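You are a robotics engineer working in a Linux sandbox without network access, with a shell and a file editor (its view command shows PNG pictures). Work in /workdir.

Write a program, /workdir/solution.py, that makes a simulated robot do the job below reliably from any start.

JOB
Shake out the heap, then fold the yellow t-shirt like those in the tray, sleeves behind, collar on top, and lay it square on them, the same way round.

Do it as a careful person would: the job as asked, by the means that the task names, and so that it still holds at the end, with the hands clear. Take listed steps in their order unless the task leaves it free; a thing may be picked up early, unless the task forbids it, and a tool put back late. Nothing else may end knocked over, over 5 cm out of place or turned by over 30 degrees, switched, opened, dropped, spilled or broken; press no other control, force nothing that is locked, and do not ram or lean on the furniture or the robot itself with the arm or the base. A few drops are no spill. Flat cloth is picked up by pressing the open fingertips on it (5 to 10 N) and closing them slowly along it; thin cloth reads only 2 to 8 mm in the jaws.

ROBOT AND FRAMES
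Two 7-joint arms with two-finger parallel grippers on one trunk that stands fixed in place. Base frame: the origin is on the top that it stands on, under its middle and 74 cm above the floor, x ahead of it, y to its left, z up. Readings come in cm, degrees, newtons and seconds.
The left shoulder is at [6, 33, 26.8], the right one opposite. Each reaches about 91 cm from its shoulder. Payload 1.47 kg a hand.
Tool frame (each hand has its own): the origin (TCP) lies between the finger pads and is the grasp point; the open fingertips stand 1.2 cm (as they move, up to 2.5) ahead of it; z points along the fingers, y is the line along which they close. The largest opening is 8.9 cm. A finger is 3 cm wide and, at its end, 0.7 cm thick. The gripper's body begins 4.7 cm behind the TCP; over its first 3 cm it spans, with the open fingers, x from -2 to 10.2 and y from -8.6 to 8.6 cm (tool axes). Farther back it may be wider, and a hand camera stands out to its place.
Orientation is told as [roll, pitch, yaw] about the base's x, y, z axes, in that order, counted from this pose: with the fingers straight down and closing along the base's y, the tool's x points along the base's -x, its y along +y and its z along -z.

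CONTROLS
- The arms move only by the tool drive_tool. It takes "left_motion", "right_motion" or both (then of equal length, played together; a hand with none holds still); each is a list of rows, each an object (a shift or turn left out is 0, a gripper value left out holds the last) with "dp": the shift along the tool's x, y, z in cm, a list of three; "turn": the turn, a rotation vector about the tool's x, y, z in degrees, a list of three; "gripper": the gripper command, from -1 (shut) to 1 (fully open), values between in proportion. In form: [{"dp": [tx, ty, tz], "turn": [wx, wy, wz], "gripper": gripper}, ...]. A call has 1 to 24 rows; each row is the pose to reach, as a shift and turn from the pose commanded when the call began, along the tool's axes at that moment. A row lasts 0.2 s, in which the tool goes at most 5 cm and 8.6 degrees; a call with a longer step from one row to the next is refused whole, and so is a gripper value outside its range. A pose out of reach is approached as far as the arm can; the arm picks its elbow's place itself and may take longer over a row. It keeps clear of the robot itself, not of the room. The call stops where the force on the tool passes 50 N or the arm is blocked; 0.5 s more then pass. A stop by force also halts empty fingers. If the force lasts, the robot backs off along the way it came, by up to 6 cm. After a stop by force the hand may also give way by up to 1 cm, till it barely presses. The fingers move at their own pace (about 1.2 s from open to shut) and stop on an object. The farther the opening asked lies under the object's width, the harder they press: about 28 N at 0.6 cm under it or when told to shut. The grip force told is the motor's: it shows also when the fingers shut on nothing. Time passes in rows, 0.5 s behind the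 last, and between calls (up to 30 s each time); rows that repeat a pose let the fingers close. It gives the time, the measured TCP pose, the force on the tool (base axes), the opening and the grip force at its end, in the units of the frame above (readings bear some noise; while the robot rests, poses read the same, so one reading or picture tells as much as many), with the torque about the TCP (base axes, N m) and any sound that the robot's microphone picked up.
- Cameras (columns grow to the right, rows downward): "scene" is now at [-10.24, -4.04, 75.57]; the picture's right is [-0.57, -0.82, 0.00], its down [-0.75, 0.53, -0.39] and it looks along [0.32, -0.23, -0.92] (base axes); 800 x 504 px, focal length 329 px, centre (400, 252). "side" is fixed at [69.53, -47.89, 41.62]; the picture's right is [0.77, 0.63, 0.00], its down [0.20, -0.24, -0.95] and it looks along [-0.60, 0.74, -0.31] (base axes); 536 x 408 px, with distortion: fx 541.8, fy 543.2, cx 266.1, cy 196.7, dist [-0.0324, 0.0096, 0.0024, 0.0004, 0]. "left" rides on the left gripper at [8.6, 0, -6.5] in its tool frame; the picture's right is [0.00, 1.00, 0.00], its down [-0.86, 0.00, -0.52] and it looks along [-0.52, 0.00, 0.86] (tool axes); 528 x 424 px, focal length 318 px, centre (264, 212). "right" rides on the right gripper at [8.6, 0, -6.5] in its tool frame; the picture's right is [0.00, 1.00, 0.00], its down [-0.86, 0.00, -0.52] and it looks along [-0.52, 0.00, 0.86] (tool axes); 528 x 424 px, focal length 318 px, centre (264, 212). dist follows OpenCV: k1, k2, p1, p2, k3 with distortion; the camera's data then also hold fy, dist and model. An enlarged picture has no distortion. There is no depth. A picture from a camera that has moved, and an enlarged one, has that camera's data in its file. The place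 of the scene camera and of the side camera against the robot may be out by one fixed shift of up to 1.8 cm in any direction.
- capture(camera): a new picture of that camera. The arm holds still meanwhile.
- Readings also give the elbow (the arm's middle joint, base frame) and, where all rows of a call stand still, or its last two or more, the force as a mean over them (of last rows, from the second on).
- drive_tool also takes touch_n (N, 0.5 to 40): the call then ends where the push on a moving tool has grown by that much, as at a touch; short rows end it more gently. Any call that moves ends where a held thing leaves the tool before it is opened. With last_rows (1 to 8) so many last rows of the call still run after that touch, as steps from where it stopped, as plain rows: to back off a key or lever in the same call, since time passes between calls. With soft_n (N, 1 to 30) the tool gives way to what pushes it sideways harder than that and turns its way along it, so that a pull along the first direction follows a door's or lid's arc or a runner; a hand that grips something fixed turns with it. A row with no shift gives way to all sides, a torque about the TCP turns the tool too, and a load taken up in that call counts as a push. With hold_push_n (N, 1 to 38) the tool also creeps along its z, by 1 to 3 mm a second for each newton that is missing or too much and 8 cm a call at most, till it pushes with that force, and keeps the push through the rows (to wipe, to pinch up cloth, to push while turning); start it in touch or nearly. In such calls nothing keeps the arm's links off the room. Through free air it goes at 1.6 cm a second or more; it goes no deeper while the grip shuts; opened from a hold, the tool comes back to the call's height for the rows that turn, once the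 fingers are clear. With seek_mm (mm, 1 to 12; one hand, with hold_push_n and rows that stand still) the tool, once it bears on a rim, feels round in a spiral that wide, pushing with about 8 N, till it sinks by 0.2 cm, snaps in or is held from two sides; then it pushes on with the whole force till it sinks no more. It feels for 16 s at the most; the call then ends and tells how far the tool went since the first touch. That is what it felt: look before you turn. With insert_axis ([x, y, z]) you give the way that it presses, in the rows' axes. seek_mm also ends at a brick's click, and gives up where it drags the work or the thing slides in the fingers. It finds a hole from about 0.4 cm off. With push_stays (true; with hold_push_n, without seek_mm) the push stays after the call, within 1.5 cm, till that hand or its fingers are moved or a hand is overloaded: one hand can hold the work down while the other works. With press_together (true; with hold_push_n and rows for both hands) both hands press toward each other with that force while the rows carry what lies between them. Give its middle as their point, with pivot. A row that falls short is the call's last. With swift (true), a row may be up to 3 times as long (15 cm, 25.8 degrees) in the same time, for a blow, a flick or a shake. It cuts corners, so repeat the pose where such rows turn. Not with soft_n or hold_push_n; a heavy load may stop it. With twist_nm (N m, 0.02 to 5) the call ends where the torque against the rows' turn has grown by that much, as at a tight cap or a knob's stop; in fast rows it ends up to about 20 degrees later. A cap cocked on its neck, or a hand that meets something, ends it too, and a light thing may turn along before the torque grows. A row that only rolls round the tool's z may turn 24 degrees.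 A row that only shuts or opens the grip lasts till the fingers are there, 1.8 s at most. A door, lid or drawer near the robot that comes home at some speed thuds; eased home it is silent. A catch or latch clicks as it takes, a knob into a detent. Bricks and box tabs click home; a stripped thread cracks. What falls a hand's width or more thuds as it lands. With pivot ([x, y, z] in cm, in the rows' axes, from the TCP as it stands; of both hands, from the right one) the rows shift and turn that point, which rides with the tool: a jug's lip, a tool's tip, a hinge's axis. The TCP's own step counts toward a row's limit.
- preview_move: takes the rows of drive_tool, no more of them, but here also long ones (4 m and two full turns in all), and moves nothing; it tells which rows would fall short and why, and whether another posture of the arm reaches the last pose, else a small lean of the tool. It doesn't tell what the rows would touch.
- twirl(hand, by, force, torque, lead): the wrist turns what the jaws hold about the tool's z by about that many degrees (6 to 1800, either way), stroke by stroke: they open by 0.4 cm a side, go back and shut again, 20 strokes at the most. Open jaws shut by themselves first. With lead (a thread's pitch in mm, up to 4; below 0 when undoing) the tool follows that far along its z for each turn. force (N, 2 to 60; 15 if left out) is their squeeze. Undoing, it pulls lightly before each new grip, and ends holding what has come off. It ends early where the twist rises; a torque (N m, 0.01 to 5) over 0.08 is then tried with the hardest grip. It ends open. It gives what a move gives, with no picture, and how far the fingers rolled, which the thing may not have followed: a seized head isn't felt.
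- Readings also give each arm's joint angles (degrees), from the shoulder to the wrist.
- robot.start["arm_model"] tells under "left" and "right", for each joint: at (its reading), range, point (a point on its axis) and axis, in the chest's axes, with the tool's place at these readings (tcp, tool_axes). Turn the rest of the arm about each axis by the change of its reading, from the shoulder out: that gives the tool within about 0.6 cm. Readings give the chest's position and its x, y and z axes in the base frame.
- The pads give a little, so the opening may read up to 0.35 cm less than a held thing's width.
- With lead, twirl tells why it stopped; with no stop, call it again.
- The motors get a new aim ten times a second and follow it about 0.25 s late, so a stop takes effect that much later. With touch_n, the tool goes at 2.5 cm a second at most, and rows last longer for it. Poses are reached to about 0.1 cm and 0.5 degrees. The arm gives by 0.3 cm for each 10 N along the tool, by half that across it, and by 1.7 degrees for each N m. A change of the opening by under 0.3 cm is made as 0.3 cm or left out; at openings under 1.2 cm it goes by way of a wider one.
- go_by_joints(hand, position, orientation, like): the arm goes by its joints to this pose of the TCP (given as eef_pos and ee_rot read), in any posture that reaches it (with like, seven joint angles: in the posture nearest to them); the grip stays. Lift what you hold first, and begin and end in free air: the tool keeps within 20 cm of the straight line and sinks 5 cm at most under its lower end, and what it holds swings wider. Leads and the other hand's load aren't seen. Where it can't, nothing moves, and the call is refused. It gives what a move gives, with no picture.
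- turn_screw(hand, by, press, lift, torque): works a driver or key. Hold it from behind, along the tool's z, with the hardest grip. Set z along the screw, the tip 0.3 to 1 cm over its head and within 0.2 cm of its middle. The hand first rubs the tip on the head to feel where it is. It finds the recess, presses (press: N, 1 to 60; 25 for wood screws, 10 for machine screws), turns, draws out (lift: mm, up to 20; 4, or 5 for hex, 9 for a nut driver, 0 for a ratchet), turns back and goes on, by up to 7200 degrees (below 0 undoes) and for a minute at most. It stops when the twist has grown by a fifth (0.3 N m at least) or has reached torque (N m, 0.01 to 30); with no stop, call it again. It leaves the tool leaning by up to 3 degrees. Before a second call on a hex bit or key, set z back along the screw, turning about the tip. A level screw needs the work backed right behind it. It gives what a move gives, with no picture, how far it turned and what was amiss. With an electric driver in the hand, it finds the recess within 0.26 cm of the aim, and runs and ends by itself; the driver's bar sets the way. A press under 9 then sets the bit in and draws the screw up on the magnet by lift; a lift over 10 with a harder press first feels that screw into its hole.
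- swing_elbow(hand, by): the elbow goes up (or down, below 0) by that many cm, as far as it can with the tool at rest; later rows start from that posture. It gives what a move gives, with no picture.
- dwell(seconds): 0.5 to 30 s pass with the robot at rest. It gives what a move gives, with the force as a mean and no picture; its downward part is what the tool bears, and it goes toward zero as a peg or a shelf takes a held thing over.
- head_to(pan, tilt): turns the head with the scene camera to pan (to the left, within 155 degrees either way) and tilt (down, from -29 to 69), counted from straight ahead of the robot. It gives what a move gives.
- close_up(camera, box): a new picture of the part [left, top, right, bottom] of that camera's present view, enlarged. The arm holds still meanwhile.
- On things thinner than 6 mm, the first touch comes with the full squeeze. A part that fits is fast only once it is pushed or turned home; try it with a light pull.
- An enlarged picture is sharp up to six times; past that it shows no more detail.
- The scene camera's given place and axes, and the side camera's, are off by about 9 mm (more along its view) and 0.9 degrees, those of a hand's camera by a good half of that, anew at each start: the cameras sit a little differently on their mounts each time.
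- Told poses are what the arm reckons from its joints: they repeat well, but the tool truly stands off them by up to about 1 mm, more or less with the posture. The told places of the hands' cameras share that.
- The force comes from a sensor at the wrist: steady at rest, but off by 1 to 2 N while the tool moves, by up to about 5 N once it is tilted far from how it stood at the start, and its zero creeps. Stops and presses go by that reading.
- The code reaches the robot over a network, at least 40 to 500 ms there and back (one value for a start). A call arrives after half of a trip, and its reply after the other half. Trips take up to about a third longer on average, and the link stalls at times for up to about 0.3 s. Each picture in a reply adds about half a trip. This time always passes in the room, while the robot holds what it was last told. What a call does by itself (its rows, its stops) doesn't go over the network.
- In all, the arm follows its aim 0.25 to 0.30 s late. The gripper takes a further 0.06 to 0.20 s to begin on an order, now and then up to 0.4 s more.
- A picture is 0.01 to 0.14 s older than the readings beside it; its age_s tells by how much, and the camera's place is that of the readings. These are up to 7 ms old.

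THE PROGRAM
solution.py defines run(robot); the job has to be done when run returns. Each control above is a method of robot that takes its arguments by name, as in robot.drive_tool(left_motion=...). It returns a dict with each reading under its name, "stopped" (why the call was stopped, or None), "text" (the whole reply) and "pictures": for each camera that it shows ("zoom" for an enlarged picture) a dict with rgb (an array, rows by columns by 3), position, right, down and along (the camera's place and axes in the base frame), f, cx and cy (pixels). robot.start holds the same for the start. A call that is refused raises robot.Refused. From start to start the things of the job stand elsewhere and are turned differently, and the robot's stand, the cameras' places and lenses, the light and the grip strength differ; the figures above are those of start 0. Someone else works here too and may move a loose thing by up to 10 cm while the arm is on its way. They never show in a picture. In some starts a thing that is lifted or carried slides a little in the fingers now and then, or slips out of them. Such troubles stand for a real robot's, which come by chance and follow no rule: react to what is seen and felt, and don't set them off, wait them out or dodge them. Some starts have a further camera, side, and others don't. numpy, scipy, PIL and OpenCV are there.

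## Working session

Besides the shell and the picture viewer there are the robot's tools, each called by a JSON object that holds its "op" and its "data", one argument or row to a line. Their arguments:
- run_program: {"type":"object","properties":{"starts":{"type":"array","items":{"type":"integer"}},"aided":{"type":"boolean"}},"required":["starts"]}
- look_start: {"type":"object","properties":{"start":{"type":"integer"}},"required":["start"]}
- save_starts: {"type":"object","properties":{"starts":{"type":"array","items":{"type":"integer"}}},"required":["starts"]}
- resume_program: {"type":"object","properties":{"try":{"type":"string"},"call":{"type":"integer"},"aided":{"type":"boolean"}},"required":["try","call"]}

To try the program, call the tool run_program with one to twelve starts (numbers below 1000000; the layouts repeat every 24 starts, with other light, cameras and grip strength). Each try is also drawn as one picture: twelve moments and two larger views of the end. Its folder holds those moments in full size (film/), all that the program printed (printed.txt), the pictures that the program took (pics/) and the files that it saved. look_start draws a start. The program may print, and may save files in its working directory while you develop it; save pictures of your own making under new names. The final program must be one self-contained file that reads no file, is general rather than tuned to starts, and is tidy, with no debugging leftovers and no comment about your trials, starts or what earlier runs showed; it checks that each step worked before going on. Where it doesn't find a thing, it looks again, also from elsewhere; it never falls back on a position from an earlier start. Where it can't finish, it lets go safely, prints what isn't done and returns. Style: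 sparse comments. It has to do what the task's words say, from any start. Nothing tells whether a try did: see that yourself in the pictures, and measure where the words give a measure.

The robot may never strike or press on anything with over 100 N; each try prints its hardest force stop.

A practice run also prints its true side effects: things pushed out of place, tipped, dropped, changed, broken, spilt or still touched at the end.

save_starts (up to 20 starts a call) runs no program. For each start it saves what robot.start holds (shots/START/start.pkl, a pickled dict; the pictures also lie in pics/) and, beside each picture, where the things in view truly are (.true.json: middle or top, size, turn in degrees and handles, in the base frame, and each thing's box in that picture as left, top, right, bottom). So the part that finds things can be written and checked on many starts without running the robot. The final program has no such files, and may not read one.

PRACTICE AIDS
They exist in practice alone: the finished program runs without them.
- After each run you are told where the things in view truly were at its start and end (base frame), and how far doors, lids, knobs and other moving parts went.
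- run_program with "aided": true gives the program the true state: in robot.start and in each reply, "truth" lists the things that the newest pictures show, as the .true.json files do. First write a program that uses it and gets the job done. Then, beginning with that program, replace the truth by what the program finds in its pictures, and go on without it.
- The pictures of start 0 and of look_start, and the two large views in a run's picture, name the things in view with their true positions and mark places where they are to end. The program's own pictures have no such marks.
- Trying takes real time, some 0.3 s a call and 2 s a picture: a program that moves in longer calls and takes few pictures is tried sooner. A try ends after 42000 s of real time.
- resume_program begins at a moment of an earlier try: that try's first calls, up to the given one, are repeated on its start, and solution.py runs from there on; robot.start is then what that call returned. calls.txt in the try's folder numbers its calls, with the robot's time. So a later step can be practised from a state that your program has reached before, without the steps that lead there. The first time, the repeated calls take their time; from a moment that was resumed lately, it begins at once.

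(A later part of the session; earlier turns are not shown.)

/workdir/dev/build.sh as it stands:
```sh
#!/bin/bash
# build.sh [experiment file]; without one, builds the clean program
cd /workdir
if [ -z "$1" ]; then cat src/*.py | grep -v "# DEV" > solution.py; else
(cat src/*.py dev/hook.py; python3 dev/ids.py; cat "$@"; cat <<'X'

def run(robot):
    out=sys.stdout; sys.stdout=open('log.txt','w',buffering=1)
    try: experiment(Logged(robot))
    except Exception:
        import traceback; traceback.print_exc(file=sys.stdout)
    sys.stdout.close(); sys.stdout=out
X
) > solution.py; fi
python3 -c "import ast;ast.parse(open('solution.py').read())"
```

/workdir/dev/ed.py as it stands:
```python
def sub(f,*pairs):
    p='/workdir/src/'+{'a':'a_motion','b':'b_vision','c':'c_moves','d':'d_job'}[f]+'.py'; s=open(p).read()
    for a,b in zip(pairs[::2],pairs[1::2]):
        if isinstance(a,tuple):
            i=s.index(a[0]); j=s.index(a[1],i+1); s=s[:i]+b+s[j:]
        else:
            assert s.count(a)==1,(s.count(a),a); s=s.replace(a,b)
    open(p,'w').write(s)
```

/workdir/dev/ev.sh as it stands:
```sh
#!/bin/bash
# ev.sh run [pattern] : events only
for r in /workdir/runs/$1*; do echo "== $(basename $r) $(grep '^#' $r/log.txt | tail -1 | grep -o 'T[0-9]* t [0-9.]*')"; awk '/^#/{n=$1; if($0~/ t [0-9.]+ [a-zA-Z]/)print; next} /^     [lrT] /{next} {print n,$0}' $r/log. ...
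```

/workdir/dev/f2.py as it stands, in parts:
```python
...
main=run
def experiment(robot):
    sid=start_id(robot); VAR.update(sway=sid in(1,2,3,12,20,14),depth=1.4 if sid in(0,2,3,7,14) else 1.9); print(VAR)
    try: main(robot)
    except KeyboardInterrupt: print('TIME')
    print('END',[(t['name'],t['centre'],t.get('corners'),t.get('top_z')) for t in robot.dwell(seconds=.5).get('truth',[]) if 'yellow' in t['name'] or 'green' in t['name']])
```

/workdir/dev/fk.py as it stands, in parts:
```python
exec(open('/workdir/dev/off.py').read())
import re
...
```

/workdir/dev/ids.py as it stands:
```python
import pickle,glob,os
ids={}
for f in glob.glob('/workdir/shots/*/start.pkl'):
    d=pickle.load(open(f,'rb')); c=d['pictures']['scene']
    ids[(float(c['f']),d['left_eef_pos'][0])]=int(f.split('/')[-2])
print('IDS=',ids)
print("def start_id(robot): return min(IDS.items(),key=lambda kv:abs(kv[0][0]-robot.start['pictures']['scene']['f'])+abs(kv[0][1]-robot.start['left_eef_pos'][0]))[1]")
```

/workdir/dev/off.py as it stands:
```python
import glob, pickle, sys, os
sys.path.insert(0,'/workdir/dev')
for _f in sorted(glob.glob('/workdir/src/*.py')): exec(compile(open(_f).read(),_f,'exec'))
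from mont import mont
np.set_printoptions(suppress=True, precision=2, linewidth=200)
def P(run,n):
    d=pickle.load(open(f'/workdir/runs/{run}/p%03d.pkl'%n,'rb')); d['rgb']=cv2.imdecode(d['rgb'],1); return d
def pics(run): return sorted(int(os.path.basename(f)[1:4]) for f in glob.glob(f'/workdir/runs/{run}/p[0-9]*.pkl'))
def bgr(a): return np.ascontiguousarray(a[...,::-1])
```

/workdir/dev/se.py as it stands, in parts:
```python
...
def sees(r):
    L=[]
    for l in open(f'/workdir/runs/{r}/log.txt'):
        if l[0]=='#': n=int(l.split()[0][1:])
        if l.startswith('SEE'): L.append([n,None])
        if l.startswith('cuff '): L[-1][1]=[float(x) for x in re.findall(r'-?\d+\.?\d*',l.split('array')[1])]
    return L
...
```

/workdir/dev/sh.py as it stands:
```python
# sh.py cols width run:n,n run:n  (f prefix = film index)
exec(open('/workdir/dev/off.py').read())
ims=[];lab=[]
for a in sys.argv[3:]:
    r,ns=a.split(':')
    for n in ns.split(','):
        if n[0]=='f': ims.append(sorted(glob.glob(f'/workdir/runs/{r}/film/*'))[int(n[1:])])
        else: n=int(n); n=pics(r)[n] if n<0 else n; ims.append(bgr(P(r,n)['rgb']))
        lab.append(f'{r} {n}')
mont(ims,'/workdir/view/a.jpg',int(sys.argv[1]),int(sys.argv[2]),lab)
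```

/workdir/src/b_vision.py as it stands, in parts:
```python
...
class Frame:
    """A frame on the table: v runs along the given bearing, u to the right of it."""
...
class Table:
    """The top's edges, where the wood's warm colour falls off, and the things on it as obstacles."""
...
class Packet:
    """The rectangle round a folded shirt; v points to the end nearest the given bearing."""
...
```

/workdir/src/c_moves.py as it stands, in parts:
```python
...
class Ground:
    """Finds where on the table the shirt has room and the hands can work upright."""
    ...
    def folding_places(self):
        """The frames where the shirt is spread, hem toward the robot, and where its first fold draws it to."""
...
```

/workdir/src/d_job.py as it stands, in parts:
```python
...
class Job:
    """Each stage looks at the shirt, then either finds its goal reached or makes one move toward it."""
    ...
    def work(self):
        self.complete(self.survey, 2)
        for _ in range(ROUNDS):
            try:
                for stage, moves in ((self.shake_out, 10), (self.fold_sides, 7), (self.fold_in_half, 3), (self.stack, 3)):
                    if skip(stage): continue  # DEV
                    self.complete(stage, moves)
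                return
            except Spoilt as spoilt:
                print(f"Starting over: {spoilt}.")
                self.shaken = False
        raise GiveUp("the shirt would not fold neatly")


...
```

```bash
cd /workdir; sed -i 's/chest_print()) > 70/chest_print()) > 45/' src/b_vision.py; sed -i 's/if len(chest) > 4:/if len(chest) > 1:/' src/d_job.py; sed -i 's/seq=\[27,38,48,62\]/seq=[27,38,48,62,62]/' dev/mock.py; timeout 500 python3 dev/mock.py 2>&1| cut -c1-200 | head -64 | tail -46
cat > dev/rs.py <<'E'
# rs.py run:call:stage ... -> dev/_rs.py, the state to resume from
exec(open('/workdir/dev/off.py').read())
import re
num=lambda s:[float(x) for x in re.findall(r'-?\d+\.?\d*',s)]
R=[]
for a in sys.argv[1:]:
    r,n,stage=a.split(':'); n=int(n); log=open(f'/workdir/runs/{r}/log.txt').read()
    k=max(k for k in pics(r) if k<=n); p=P(r,k); i=log.find('\n#%d '%(n+1)); pre=log[:i] if i>0 else log
    last=lambda w:num(re.findall(r'\n(?:%s) (.*)'%w,pre)[-1])
    t=last('table'); t=t[1:] if len(t)==8 else t
    try: shirt=last('fit|flat|packet')[:3]
    except IndexError: shirt=None
    R.append(dict(run=r,n=n,stage=stage,f=float(p['f']),cor=p['fix'][0].tolist(),gains=p['fix'][1].tolist(),table=t[:4],place=t[4:],pile=last('pile'),shirt=shirt))
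open('/workdir/dev/_rs.py','w').write('RS=%r\n'%R+'''
def experiment(robot):
    f=list(robot.start['pictures'].values())[0]['f']; r=min(RS,key=lambda r:abs(r['f']-f)); print('RESUME',r['run'],r['n'],VAR)
    robot.n=r['n']; robot.start=robot.dwell(seconds=.5); J=Job(robot); J.head.correction=np.array(r['cor']); J.head.gains=np.array(r['gains'])
    T=J.table=Table.__new__(Table); T.front,T.back,T.left,T.right=r['table']; p=T.pile=Packet.__new__(Packet); p.frame=Frame(r['pile'][:2],r['pile'][2]); p.size=np.array(r['pile'][3:5])
    J.behind=bool(p.frame.origin[0]<5); J.sighted={True,False}; J.ground=Ground(T,J.behind); J.spreading,J.folding=J.ground.folding_places()
    print("\\npile",p.frame.origin,p.frame.angle,p.size); print("table",*r['table'],"place",J.folding.origin,J.folding.angle)
    if r['shirt']: J.shirt=Frame(r['shirt'][:2],r['shirt'][2]); J.shaken=True
    def sk(stage):
        if stage.__name__==r['stage']: globals()['skip']=lambda s:False; return False
        return True
    globals()['skip']=sk; J.survey=lambda:True; VAR['r']=r
    try: custom(J) if 'custom' in globals() else J.work()
    except KeyboardInterrupt: print('TIME')
    finish(robot)
''')
E
cat > dev/f3.py <<'E'
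VAR={}
def skip(stage): return False
def checkpoint(J,stage):
    if time.time()-J.arms.robot.t0>VAR.get('limit',7000): raise KeyboardInterrupt
def restart(J):
    if VAR.get('once'): raise KeyboardInterrupt
def finish(robot):
    print('END',[(t['name'],t['centre'],t.get('corners'),t.get('top_z')) for t in robot.dwell(seconds=.5).get('truth',[]) if 'yellow' in t['name'] or 'green' in t['name']])
main=run
def experiment(robot):
    try: main(robot)
    except KeyboardInterrupt: print('TIME')
    finish(robot)
E
python3 - <<'E'
exec(open('/workdir/dev/ed.py').read())
sub('d','''                print(f"Starting over: {spoilt}.")
''','''                print(f"Starting over: {spoilt}.")
                restart(self)  # DEV
''')
E
python3 dev/rs.py 027_start19:114:fold_sides 027_start2:113:fold_sides 027_start14:102:fold_sides; echo "VAR.update(once=1,limit=1800)" > dev/_v.py; dev/build.sh dev/f3.py dev/_rs.py dev/_v.py; head -c 900 dev/_rs.py; sed -n 112,116p runs/027_start19/calls.txt | cut -c1-100
```

```text
hem None False
cuff left 0.9835130686012217 (array([23.4 , -7.71]), array([0.6, 0.8]))
cuff right 0.9835130686012217 (array([23.4 , -7.71]), array([0.6, 0.8]))
calib [0.0, 0.0, 0.0, 0.0, 0.0, 0.0, 0.0, 0.0, 0.0] 0 0
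cuff right 0.9573051630063792 (array([23.86, -8.23]), array([0.6, 0.8]))
take margin 2.074864387512207 {'r': array([ 23.99,  -8.05,   3.05, 143.43,   2.38,   3.21,   4.3 ])}
widths [0.7]
cuff left 0.7959909248649296 (array([-46.71,  22.23]), array([-0.35,  0.94]))
take margin 9.795961916941174 {'l': array([ -46.79,   22.43,    3.05, -159.77,   -1.38,    3.75,    4.3 ])}
widths [0.7]
span 46.50058343324419
cuff left 0.29674542094547146 (array([-28.17,  -0.12]), array([ 1.  , -0.09]))
STAGE shake_out
hem [[-28.44780690189983, -3.553021481104378], [-28.435943487586655, 28.055947475677698]] False
take margin 0.7496279399404173 {'r': array([-28.07,  -1.28,   3.05,  89.98,   4.  ,  -0.  ,   4.3 ]), 'l': array([ -28.04,   25.38,    3.02, -270.02,    4.  ,   -9.  ,    4.3 ])}
widths [0.7, 0.7]
STAGE shake_out
flat [-17.06  16.45] 174.00317207391964 0.03040369246998286 0.15166326517175172 [24.17977320511065, 24.156165204367873] False
STAGE fold_sides
fit [-17.06  16.45] 174.0079392989152 0.04159987813549942 0.11413073917689782 [[15.9, 15.9, 22.5, 24.2], [15.9, 15.9, 22.5, 24.2]]
take margin 2.630392924176391 {'r': array([-52.79,  -3.87,   3.1 ,  13.38,   0.93,  -3.89,   3.8 ]), 'l': array([ -22.24,    0.69,    3.07, -185.99,   -0.42,   -3.98,    4.1 ])}
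widths [0.7, 0.7]
side -1 ['right', 'left'] [array([-22. ,  34.1]), array([-14. ,   3.5])] [-18.    7.5]
STAGE fold_sides
fit [-18.01   7.5 ] 174.01409308201752 0.03759451678711083 0.12663068139929584 [[9.6, 9.6, 9.6, 9.6], [15.9, 15.9, 22.5, 24.2]]
take margin 5.514362598071576 {'l': array([ -48.6 ,   34.71,    3.1 , -206.26,    1.77,    3.59,    3.8 ])}
widths [0.7]
side 1 ['left'] [array([21.93, 33.98]), array([14. ,  3.5])] [-18.01   7.5 ]
STAGE fold_sides
fit [-18.    7.5] 174.0139938407656 0.03805401116911982 0.12415869489612832 [[9.6, 9.6, 9.6, 9.6], [9.6, 9.6, 9.6, 9.6]]
STAGE fold_in_half
packet [-39.78   9.78] 174.01399384076558 [19.2 43.8] 0.9788233403355991
fit [-18.    7.5] 174.0138945995137 0.03805401116912436 0.12415869489619007 [[9.6, 9.6, 9.6, 9.6], [9.6, 9.6, 9.6, 9.6]]
take margin 1.4155335426330566 {'r': array([-18.96,   0.14,   2.95, 264.01,  -0.67, -10.56,   4.8 ]), 'l': array([ -17.24,   14.42,    2.98, -275.99,    5.92,   -1.56,    4.8 ])}
widths [0.7, 0.7]
STAGE fold_in_half
packet [-50.22  10.88] 174.0138945995137 [19.2 22.8] 0.9593221067023392
STAGE stack
pile [-28.13 -20.11] 85.78573378708958 [17.82 21.59]
packet [-50.22  10.88] 174.0138945995137 [19.2 22.8] 0.9593221067023392
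take margin 2.0664141178131104 {'r': array([-40.36,   1.65,   2.69,  84.01,   5.05, -28.53,   6.2 ]), 'l': array([ -38.75,   16.91,    2.92, -275.99,    7.96,   -0.83,    6.2 ])}
widths [0.7, 0.7]
stack end [array([-21.18, -29.  ,   8.9 , 175.79,   9.  ,   0.  ,   0.  ]), array([ -36.49,  -26.96,    8.64, -184.21,  -14.  ,   24.25,    0.  ])]
edges [0.69 0.71] [0.69 0.5 ]
The shirt is folded and lies on the pile.
3.5561416149139404
RS=[{'run': '027_start19', 'n': 114, 'stage': 'fold_sides', 'f': 734.2, 'cor': [0.2681938338814195, 1.1260174794034141, 0.4097683716630962, 0.2945120265117605, -0.7689247062054296, 0.5291139816187218, 0.7904004929102872, -0.4054551772991199, -0.12792416526935652], 'gains': [0.9526146650314331, 0.987518846988678, 1.0665313005447388], 'table': [49.0, 79.0, 45.0, 41.0], 'place': [-27.0, 15.0, 198.0], 'pile': [-22.7, -15.8, 109.96449806910582, 18.0, 21.8], 'shirt': [-29.7, 23.3, 198.90268331963188]}, {'run': '027_start2', 'n': 113, 'stage': 'fold_sides', 'f': 746.8, 'cor': [-0.533535997857705, 0.4978955446454602, -0.5057728456881286, 0.16917462099842603, 0.027375181156537393, -0.1396918470871143, 0.8932117789749056, 0.08660061441802143, 0.15792791417750437], 'gains': [0.9752488136291504, 0.9987954497337341, 1.027311086654663], 'table': [45.5, 84.0, 43.0, 42.5], 'place': [-28.5, 10.5, 198.0],112 166.6 s close_up
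113 166.9 s capture
114 167.1 s close_up
115 167.3 s preview_move
116 171.1 s drive_tool
```

{"op": "resume_program", "data": {
  "try": "runs/027_start19",
  "call": 114,
  "aided": true
}}

```text
start 19: the program ran to its end; ended at 270 s after 69 calls; force stops 0; side effects: none; picture: runs/028_start19/film.png
truly, at the start (base frame, cm): yellow t-shirt middle [19.1, -15.7, 3.2], its own corners (two of the hem, then the upper outer ends) [[19.5, -23.6, 0.1], [18.6, -16.4, 0.1], [28.9, -10.8, 0.1], [11.4, -21.2, 0.1]], the middle of its top edge [21.3, -7.3, 0.5], 20% lying open
truly, at the end (base frame, cm): yellow t-shirt middle [-21.5, -19.0, 6.2], its own corners (two of the hem, then the upper outer ends) [[-29.4, -15.6, 5.0], [-19.5, -11.9, 4.8], [-17.5, -10.7, 5.0], [-22.4, -14.2, 5.4]], the middle of its top edge [-26.2, -6.6, 4.8], 30% lying open; folded green t-shirt middle [-22.9, -16.7, 3.6], turned 19.0 degrees; folded blue t-shirt middle [-23.4, -16.9, 1.5], turned 17.0 degrees; clothes tray middle [-23.1, -17.1, 1.3], turned -72.0 degrees
```

{"op": "resume_program", "data": {
  "try": "runs/027_start14",
  "call": 102,
  "aided": true
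}}

```text
start 14: the program ran to its end; ended at 298 s after 72 calls; force stops 0; side effects: none; picture: runs/029_start14/film.png
truly, at the start (base frame, cm): yellow t-shirt middle [14.1, -15.7, 3.2], its own corners (two of the hem, then the upper outer ends) [[14.5, -23.6, 0.1], [13.6, -16.4, 0.1], [23.9, -10.8, 0.1], [6.4, -21.2, 0.1]], the middle of its top edge [16.3, -7.3, 0.5], 20% lying open
truly, at the end (base frame, cm): yellow t-shirt middle [-50.8, 5.3, 1.3], its own corners (two of the hem, then the upper outer ends) [[-57.2, 7.1, 1.9], [-58.8, 2.9, 0.6], [-52.6, 1.1, 1.6], [-56.2, 11.9, 1.7]], the middle of its top edge [-62.9, 5.7, 0.2], 31% lying open; folded green t-shirt middle [-17.8, -24.9, 3.6], turned 0.0 degrees; folded blue t-shirt middle [-18.1, -25.0, 1.5], turned -2.0 degrees; clothes tray middle [-18.1, -25.1, 1.3], turned -91.0 degrees
```

```bash
cd /workdir; ls -lt runs | head -4
```

```text
total 252
drwxr-xr-x 4 agent agent 4096 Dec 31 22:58 029_start14
drwxr-xr-x 4 agent agent 4096 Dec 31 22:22 028_start19
drwxr-xr-x 4 agent agent 4096 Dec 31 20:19 027_start20
```

```bash
cd /workdir; dev/ev.sh 028 "^[^S]*$|STAGE" 200 | grep -v SEE | head -50; dev/ev.sh 029 . 200 | grep -v "SEE" | head -60; python3 dev/se.py 4 460 028_start19:1,2,4,6 029_start14:1,2,3,5
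```

```text
== 028_start19 T1036 t 269.9
#115 
#115 pile [-22.7 -15.8] 109.96 [18. 21.8]
#115 table 49.0 79.0 45.0 41.0 place [-27. 15.] 198.0
#115 STAGE <lambda>
#115 STAGE fold_sides
#118 fit [-29.8 23.3] 198.85 0.34 1.07 [[16.1, 16.0, 18.8, 19.3], [16.2, 16.0, 19.5, 19.5]]
#119 take margin 2.61 {'r': ([-55.2, -6.2, 3.1, 23. , 1.6, -3.7, 3.8]), 'l': ([ -27.8, 6.8, 3.1, -161.1, 1.3, -3.8, 4.1])}
#125 widths [0.31, 0.29]
#125 side -1 ['right', 'left'] [([-17.7, 33.7]), ([-14. , 3.5])] [-26.9 15. ]
#129 STAGE fold_sides
#131 fit [-26.3 15.5] 199.68 0.16 0.50 [[9.2, 9.4, 9.2, 8.8], [15.9, 16.1, 23.9, 23.9]]
#132 take margin 4.69 {'l': ([ -63.6, 27.6, 3.1, -184.4, 9.3, 3.3, 3.8])}
#138 widths [0.29]
#138 side 1 ['left'] [([22.2, 32.3]), ([14. , 3.5])] [-26.3 15.5]
#143 STAGE fold_sides
#145 fit [-26.1 14.9] 199.43 0.18 0.62 [[8.5, 8.8, 8.8, 8.5], [10.5, 10.0, 10.1, 11.0]]
#145 STAGE fold_in_half
#147 packet [-47. 8.5] -160.73 [19.6 43.9] 0.91
#147 fit [-26.1 15. ] 200.13 0.22 0.98 [[8.6, 8.8, 8.6, 8.2], [10.2, 9.8, 10.3, 11.2]]
#148 take margin 0.74 {'r': ([-23.5, 8.9, 2.9, 110.1, 16.5, -8.7, 4.8]), 'l': ([ -28.8, 22.8, 2.9, -249.9, 1.4, 19.4, 4.8])}
#154 widths [0.47, 0.52]
#158 STAGE fold_in_half
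#160 packet [-57.1 5.2] -160.47 [19.3 23. ] 0.89
#160 STAGE stack
#163 pile [-22.9 -16.6] 110.03 [17.9 21.8]
#166 packet [-57. 5.2] -160.48 [19.3 23. ] 0.89
#167 take margin 1.45 {'r': ([-44.3, 1.8, 2.9, 109.5, 10.4, -5.3, 6.2]), 'l': ([ -49.2, 15.6, 2.9, -250.5, 4.7, 10.7, 6.2])}
#173 widths [0.75, 0.83]
#173 stack end [([-13.4, -22.2, 8.9, 200. , 0. , 0. , 0. ]), ([ -28. , -26.2, 8.3, -160. , -36.4, 21. , 0. ])]
#182 edges [2.8 2.9] [2.4 1.4]
#183 END [('yellow t-shirt', [-21.5, -19.0, 6.2], [[-19.8, -3.6, 5.3], [-35.1, -13.3, 4.7], [-26.2, -31.2, 6.5], [-10.6, -24.3, 8.4]], 8.7), ('folded green t-shirt', [-22.9, -16.7, 3.6], None, None)]
== 029_start14 T745 t 297.4
 RESUME 027_start14 102 {'once': 1, 'limit': 1800}
#103 
#103 pile [-17.8 -25.4] 91.38 [17.9 22. ]
#103 table 47.5 84.5 44.0 42.0 place [-22.5 4.5] 180.0
#103 STAGE <lambda>
#103 STAGE fold_sides
#106 fit [-22. 13.8] 181.14 0.26 0.97 [[16.4, 15.9, 20.5, 20.3], [16.1, 16.1, 18.2, 18.1]]
#107 take margin 2.59 {'r': ([-53. , -7.5, 3.1, 180.2, -9. , -4. , 3.8]), 'l': ([-25.6, -3. , 3. , 1.1, -8.9, -4.2, 4.1])}
#113 widths [0.2, 0.29]
#113 side -1 ['right', 'left'] [([-18.6, 30.9]), ([-14.5, 3.5])] [-21.8 4.5]
#117 STAGE fold_sides
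#119 fit [-20. 4.7] 176.52 0.27 1.19 [[9.5, 11.5, 12.3, 12.5], [15.9, 16.0, 19.0, 19.0]]
#120 take margin 3.40 {'r': ([-55.3, -6.1, 3.1, 176.5, -0.2, -4. , 3.8])}
#126 widths [0.29]
#126 side -1 ['right'] [([-10.9, 34.6])] [-20. 4.7]
#130 STAGE fold_sides
#132 fit [-19.9 4.8] 176.95 0.23 0.89 [[9.9, 11.4, 11.6, 11.4], [15.8, 16.1, 19.1, 19.2]]
#133 take margin 6.57 {'l': ([ -51.7, 26.1, 3.1, -184.2, 0.3, 4. , 3.8])}
#139 widths [0.35]
#139 side 1 ['left'] [([17.5, 32.9]), ([13.9, 3.5])] [-19.9 4.8]
#143 STAGE fold_sides
#145 fit [-20.2 4.6] 178.43 0.16 0.36 [[9.1, 10.6, 10.9, 10.7], [14.9, 12.4, 9.9, 10.6]]
#146 take margin 4.30 {'l': ([ -23.7, 19.8, 3. , -181.6, -8.9, 4.2, 4.1])}
#152 widths [0.23]
#152 side 1 ['left'] [([13. , 3.5])] [-20.2 4.6]
#156 STAGE fold_sides
#158 fit [-20.3 4.1] 177.78 0.17 0.60 [[8.8, 10.4, 10.8, 10.6], [9.3, 10.1, 10.0, 10.6]]
#158 STAGE fold_in_half
#160 packet [-42. 4.9] 178.07 [21.2 43.6] 0.89
#160 fit [-20.2 4.1] 177.70 0.29 0.73 [[8.7, 10.3, 10.7, 10.6], [9.3, 10.0, 9.9, 10.4]]
#161 take margin 2.49 {'r': ([-20.4, -2.2, 3. , 267.7, 6. , -0.6, 4.8]), 'l': ([ -19.8, 10.8, 3. , -272.3, 6. , -0.6, 4.8])}
#167 widths [0.49, 0.41]
#171 STAGE fold_in_half
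#173 packet [-52. 5.1] 177.40 [21.4 23.7] 0.89
#173 fit [-19.9 4.1] 177.87 10.06 20.93 [[0.0, 0.0, 10.9, 10.9], [0.0, 0.0, 10.1, 10.6]]
#173 Starting over: the shirt has lost its shape.
#173 TIME
#174 END [('yellow t-shirt', [-50.8, 5.3, 1.3], [[-60.9, 16.2, 0.9], [-61.3, -4.9, 0.9], [-41.3, -4.5, 2.8], [-41.3, 14.9, 1.0]], 4.5), ('folded green t-shirt', [-17.8, -24.9, 3.6], None, None)]
8
```

View /workdir/view/a.jpg

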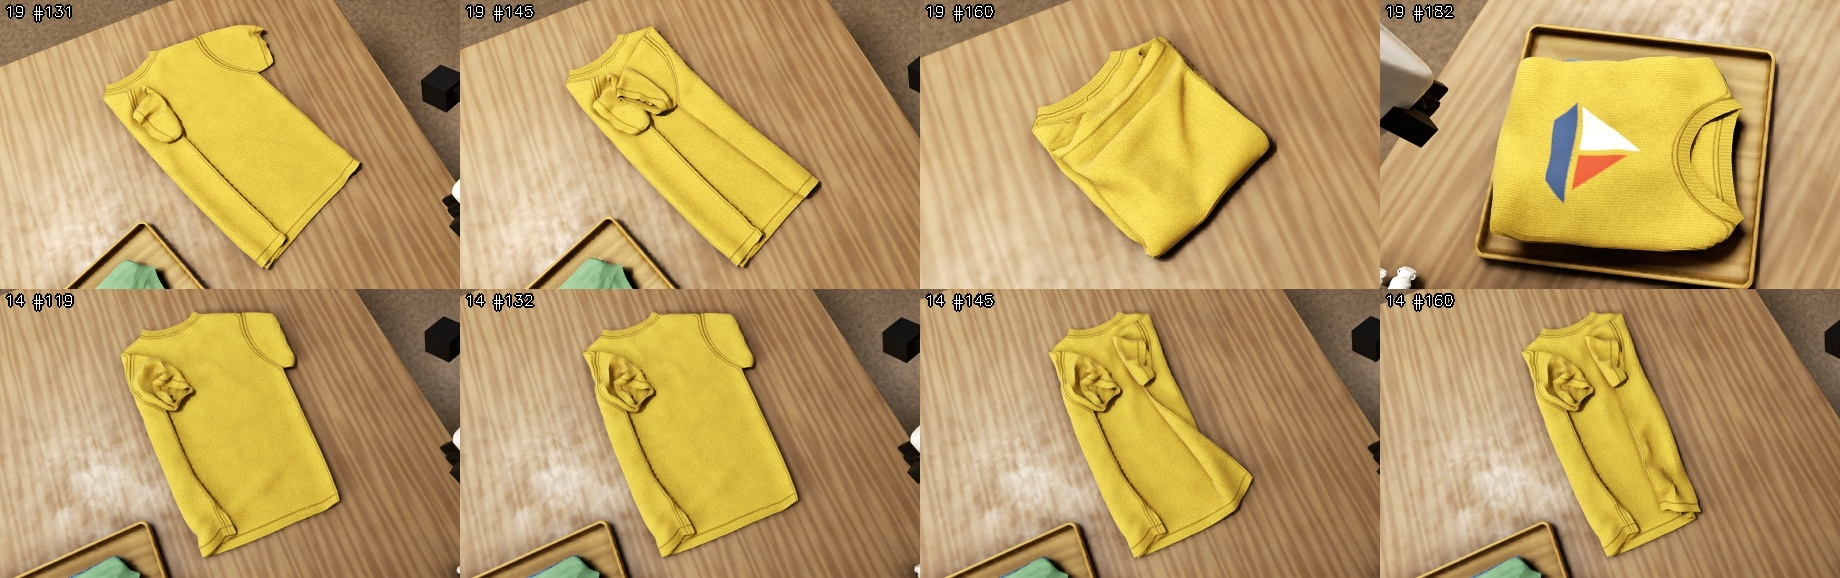

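View /workdir/runs/028_start19/film.png

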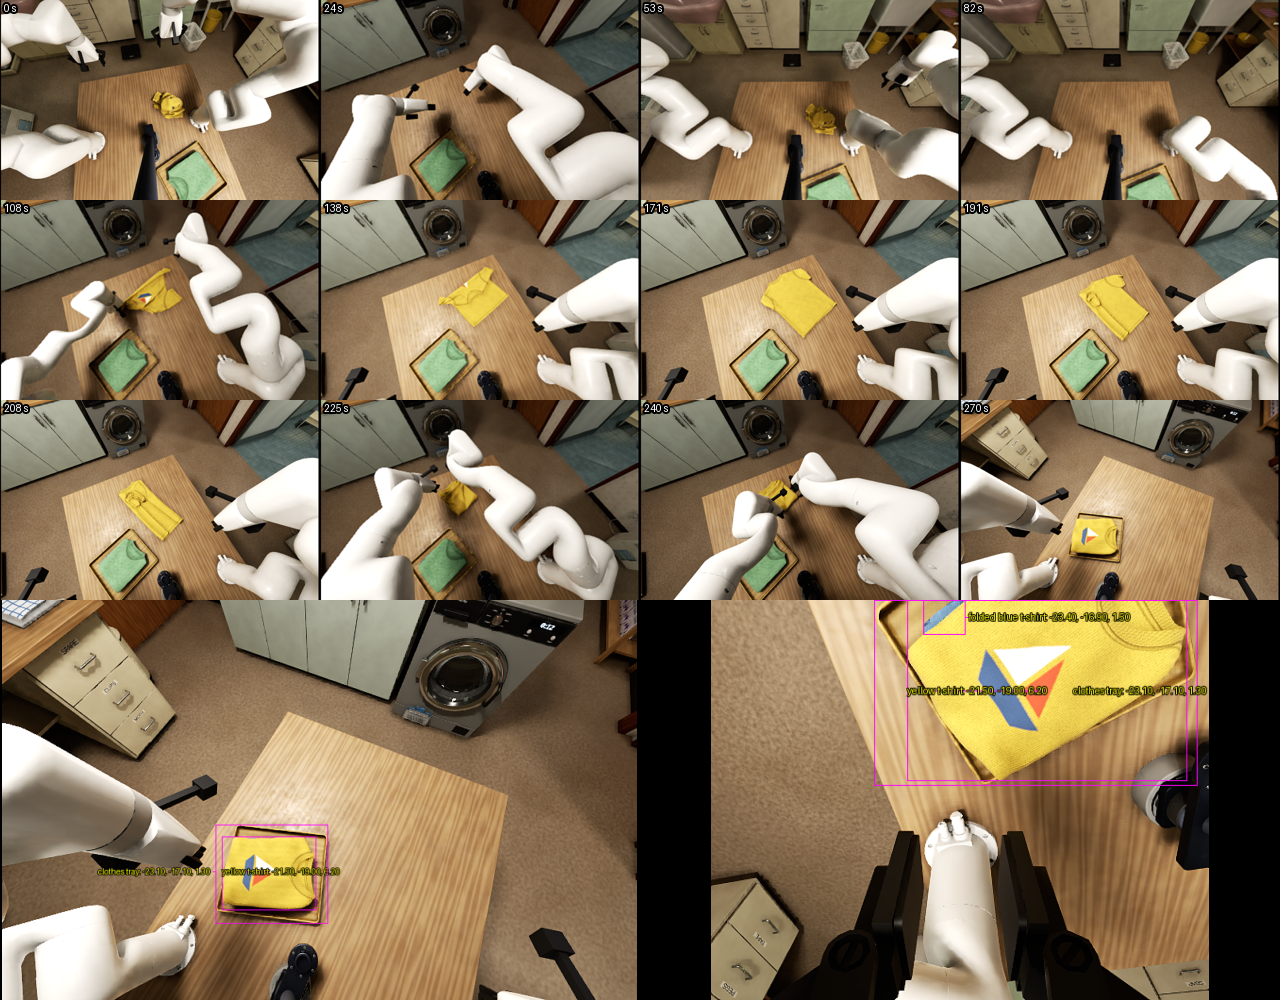

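```bash
cd /workdir
python3 dev/sh.py 3 620 028_start19:121,123,136,152,171 029_start14:111; grep -A2 "^#12[3-7] \|^#14[0-2] " runs/028_start19/log.txt | cut -c1-170;  grep -A3 "^#11[3-5] " runs/029_start14/log.txt | cut -c1-170
```

```text
#123 capture [] {'camera': 'scene'} T22 t None  
#124 drive_tool [2] {'touch_n': 12} T46 t 179.4  
     l [-27.79, 6.84, 3.02] [4.0, 0.1, 19.0] [0.1, -0.4, -0.1] 4.03 0.0 [124  15  17 137  -1  31 -20]
     r [-55.28, -6.15, 3.11] [-4.3, 0.0, -157.1] [0.2, -0.3, 1.0] 3.8 0.5 [149  51  12  76 -16  52 143]
#125 drive_tool [8] {'hold_push_n': 6} T79 t 181.7  
     l [-28.59, 8.7, 2.69] [3.9, 0.3, 19.0] [0.4, -1.0, 4.9] 0.29 4.5 [125  15  18 138  -1  29 -17]
     r [-56.01, -4.58, 2.87] [-4.2, 0.0, -157.0] [1.1, -1.5, 4.9] 0.31 9.2 [148  54  12  70 -16  54 141]
--
#126 drive_tool [12] {} T126 t 184.8  
     l [-28.82, 9.96, 4.22] [0.3, -0.2, 19.0] [0.0, -0.2, -0.1] 0.29 4.9 [126  11  20 140  -7  30 -10]
     r [-57.84, 2.23, 4.68] [-8.3, -3.6, -156.7] [0.1, -0.2, 0.2] 0.29 8.4 [145  60  12  59 -15  54 136]
--
#127 preview_move [5] {} T128 t None  every row is in reach
#128 drive_tool [7] {} T146 t 187.1  
     l [-29.89, 13.32, 15.25] [-0.1, 0.2, 19.0] [0.2, -0.2, 0.3] 2.21 0.0 [126  -6  25 137   4  49 -12]
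--
#140 preview_move [5] {} T278 t None  every row is in reach
#141 drive_tool [6] {} T299 t 204.2  
     l [-55.79, -1.9, 15.72] [-0.7, 8.9, -4.2] [0.5, 0.1, -0.6] 2.16 0.1 [131  52  34  60 -24  66 -24]
     T [[[-29.1, 22.0, 0.7], [-26.4, 12.3, 1.9], [-58.0, -2.7, 2.0], [-57.9, 1.8, 2.2]], [-66.4, 0.7, 0.2], 0.54, 3.3]
#142 drive_tool [6] {'swift': True} T304 t 206.0  
     l [-19.93, 27.05, 33.76] [-0.4, 0.6, 12.9] [-0.1, -0.2, 0.1] 2.83 0.2 [124 -50  26 134  20  92 -24]
#143 go_by_joints [] {'hand': 'left'} T307 t 207.6  
#113 drive_tool [8] {'hold_push_n': 6} T81 t 203.8  
     l [-25.63, -1.05, 2.79] [-3.8, 8.8, -178.9] [0.1, -1.7, 5.1] 0.29 3.0 [129  24   5 121  -8  45 141]
     r [-53.03, -5.63, 2.86] [4.1, -8.8, -0.4] [0.4, -1.9, 5.9] 0.2 6.5 [152  55   9  66 -16  66 -15]
     T [[[-22.7, 29.3, 0.7], [-22.8, -2.0, 0.7], [-52.9, -4.1, 0.1], [-56.1, 26.1, 0.1]], [-64.1, 11.7, 0.2], 0.91, 2.3]
--
#114 drive_tool [13] {} T130 t 207.4  
     l [-25.19, 1.02, 4.25] [-0.3, 0.3, -179.1] [-0.2, -0.6, 0.4] 0.2 28.1 [125  15   9 133  -4  33 138]
     r [-52.59, 3.27, 4.62] [-0.3, -0.2, 0.3] [-0.2, -0.7, -0.4] 0.2 6.5 [142  58  12  60 -11  64 -27]
     T [[[-19.6, 19.9, 1.0], [-22.8, 0.0, 1.7], [-51.5, 1.3, 1.9], [-53.2, 21.5, 0.1]], [-62.2, 6.0, 0.2], 0.76, 3.5]
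#115 preview_move [5] {} T136 t None  every row is in reach
#116 drive_tool [7] {} T164 t 210.9  
     l [-25.26, 4.43, 15.28] [0.0, -0.1, -179.1] [-0.2, -0.7, 0.4] 2.09 0.0 [124  -3  13 134   1  49 138]
     r [-52.37, 6.44, 15.64] [6.4, 6.5, 0.7] [0.2, -0.3, -0.4] 2.12 0.1 [138  45  13  66 -13  61 -28]
```

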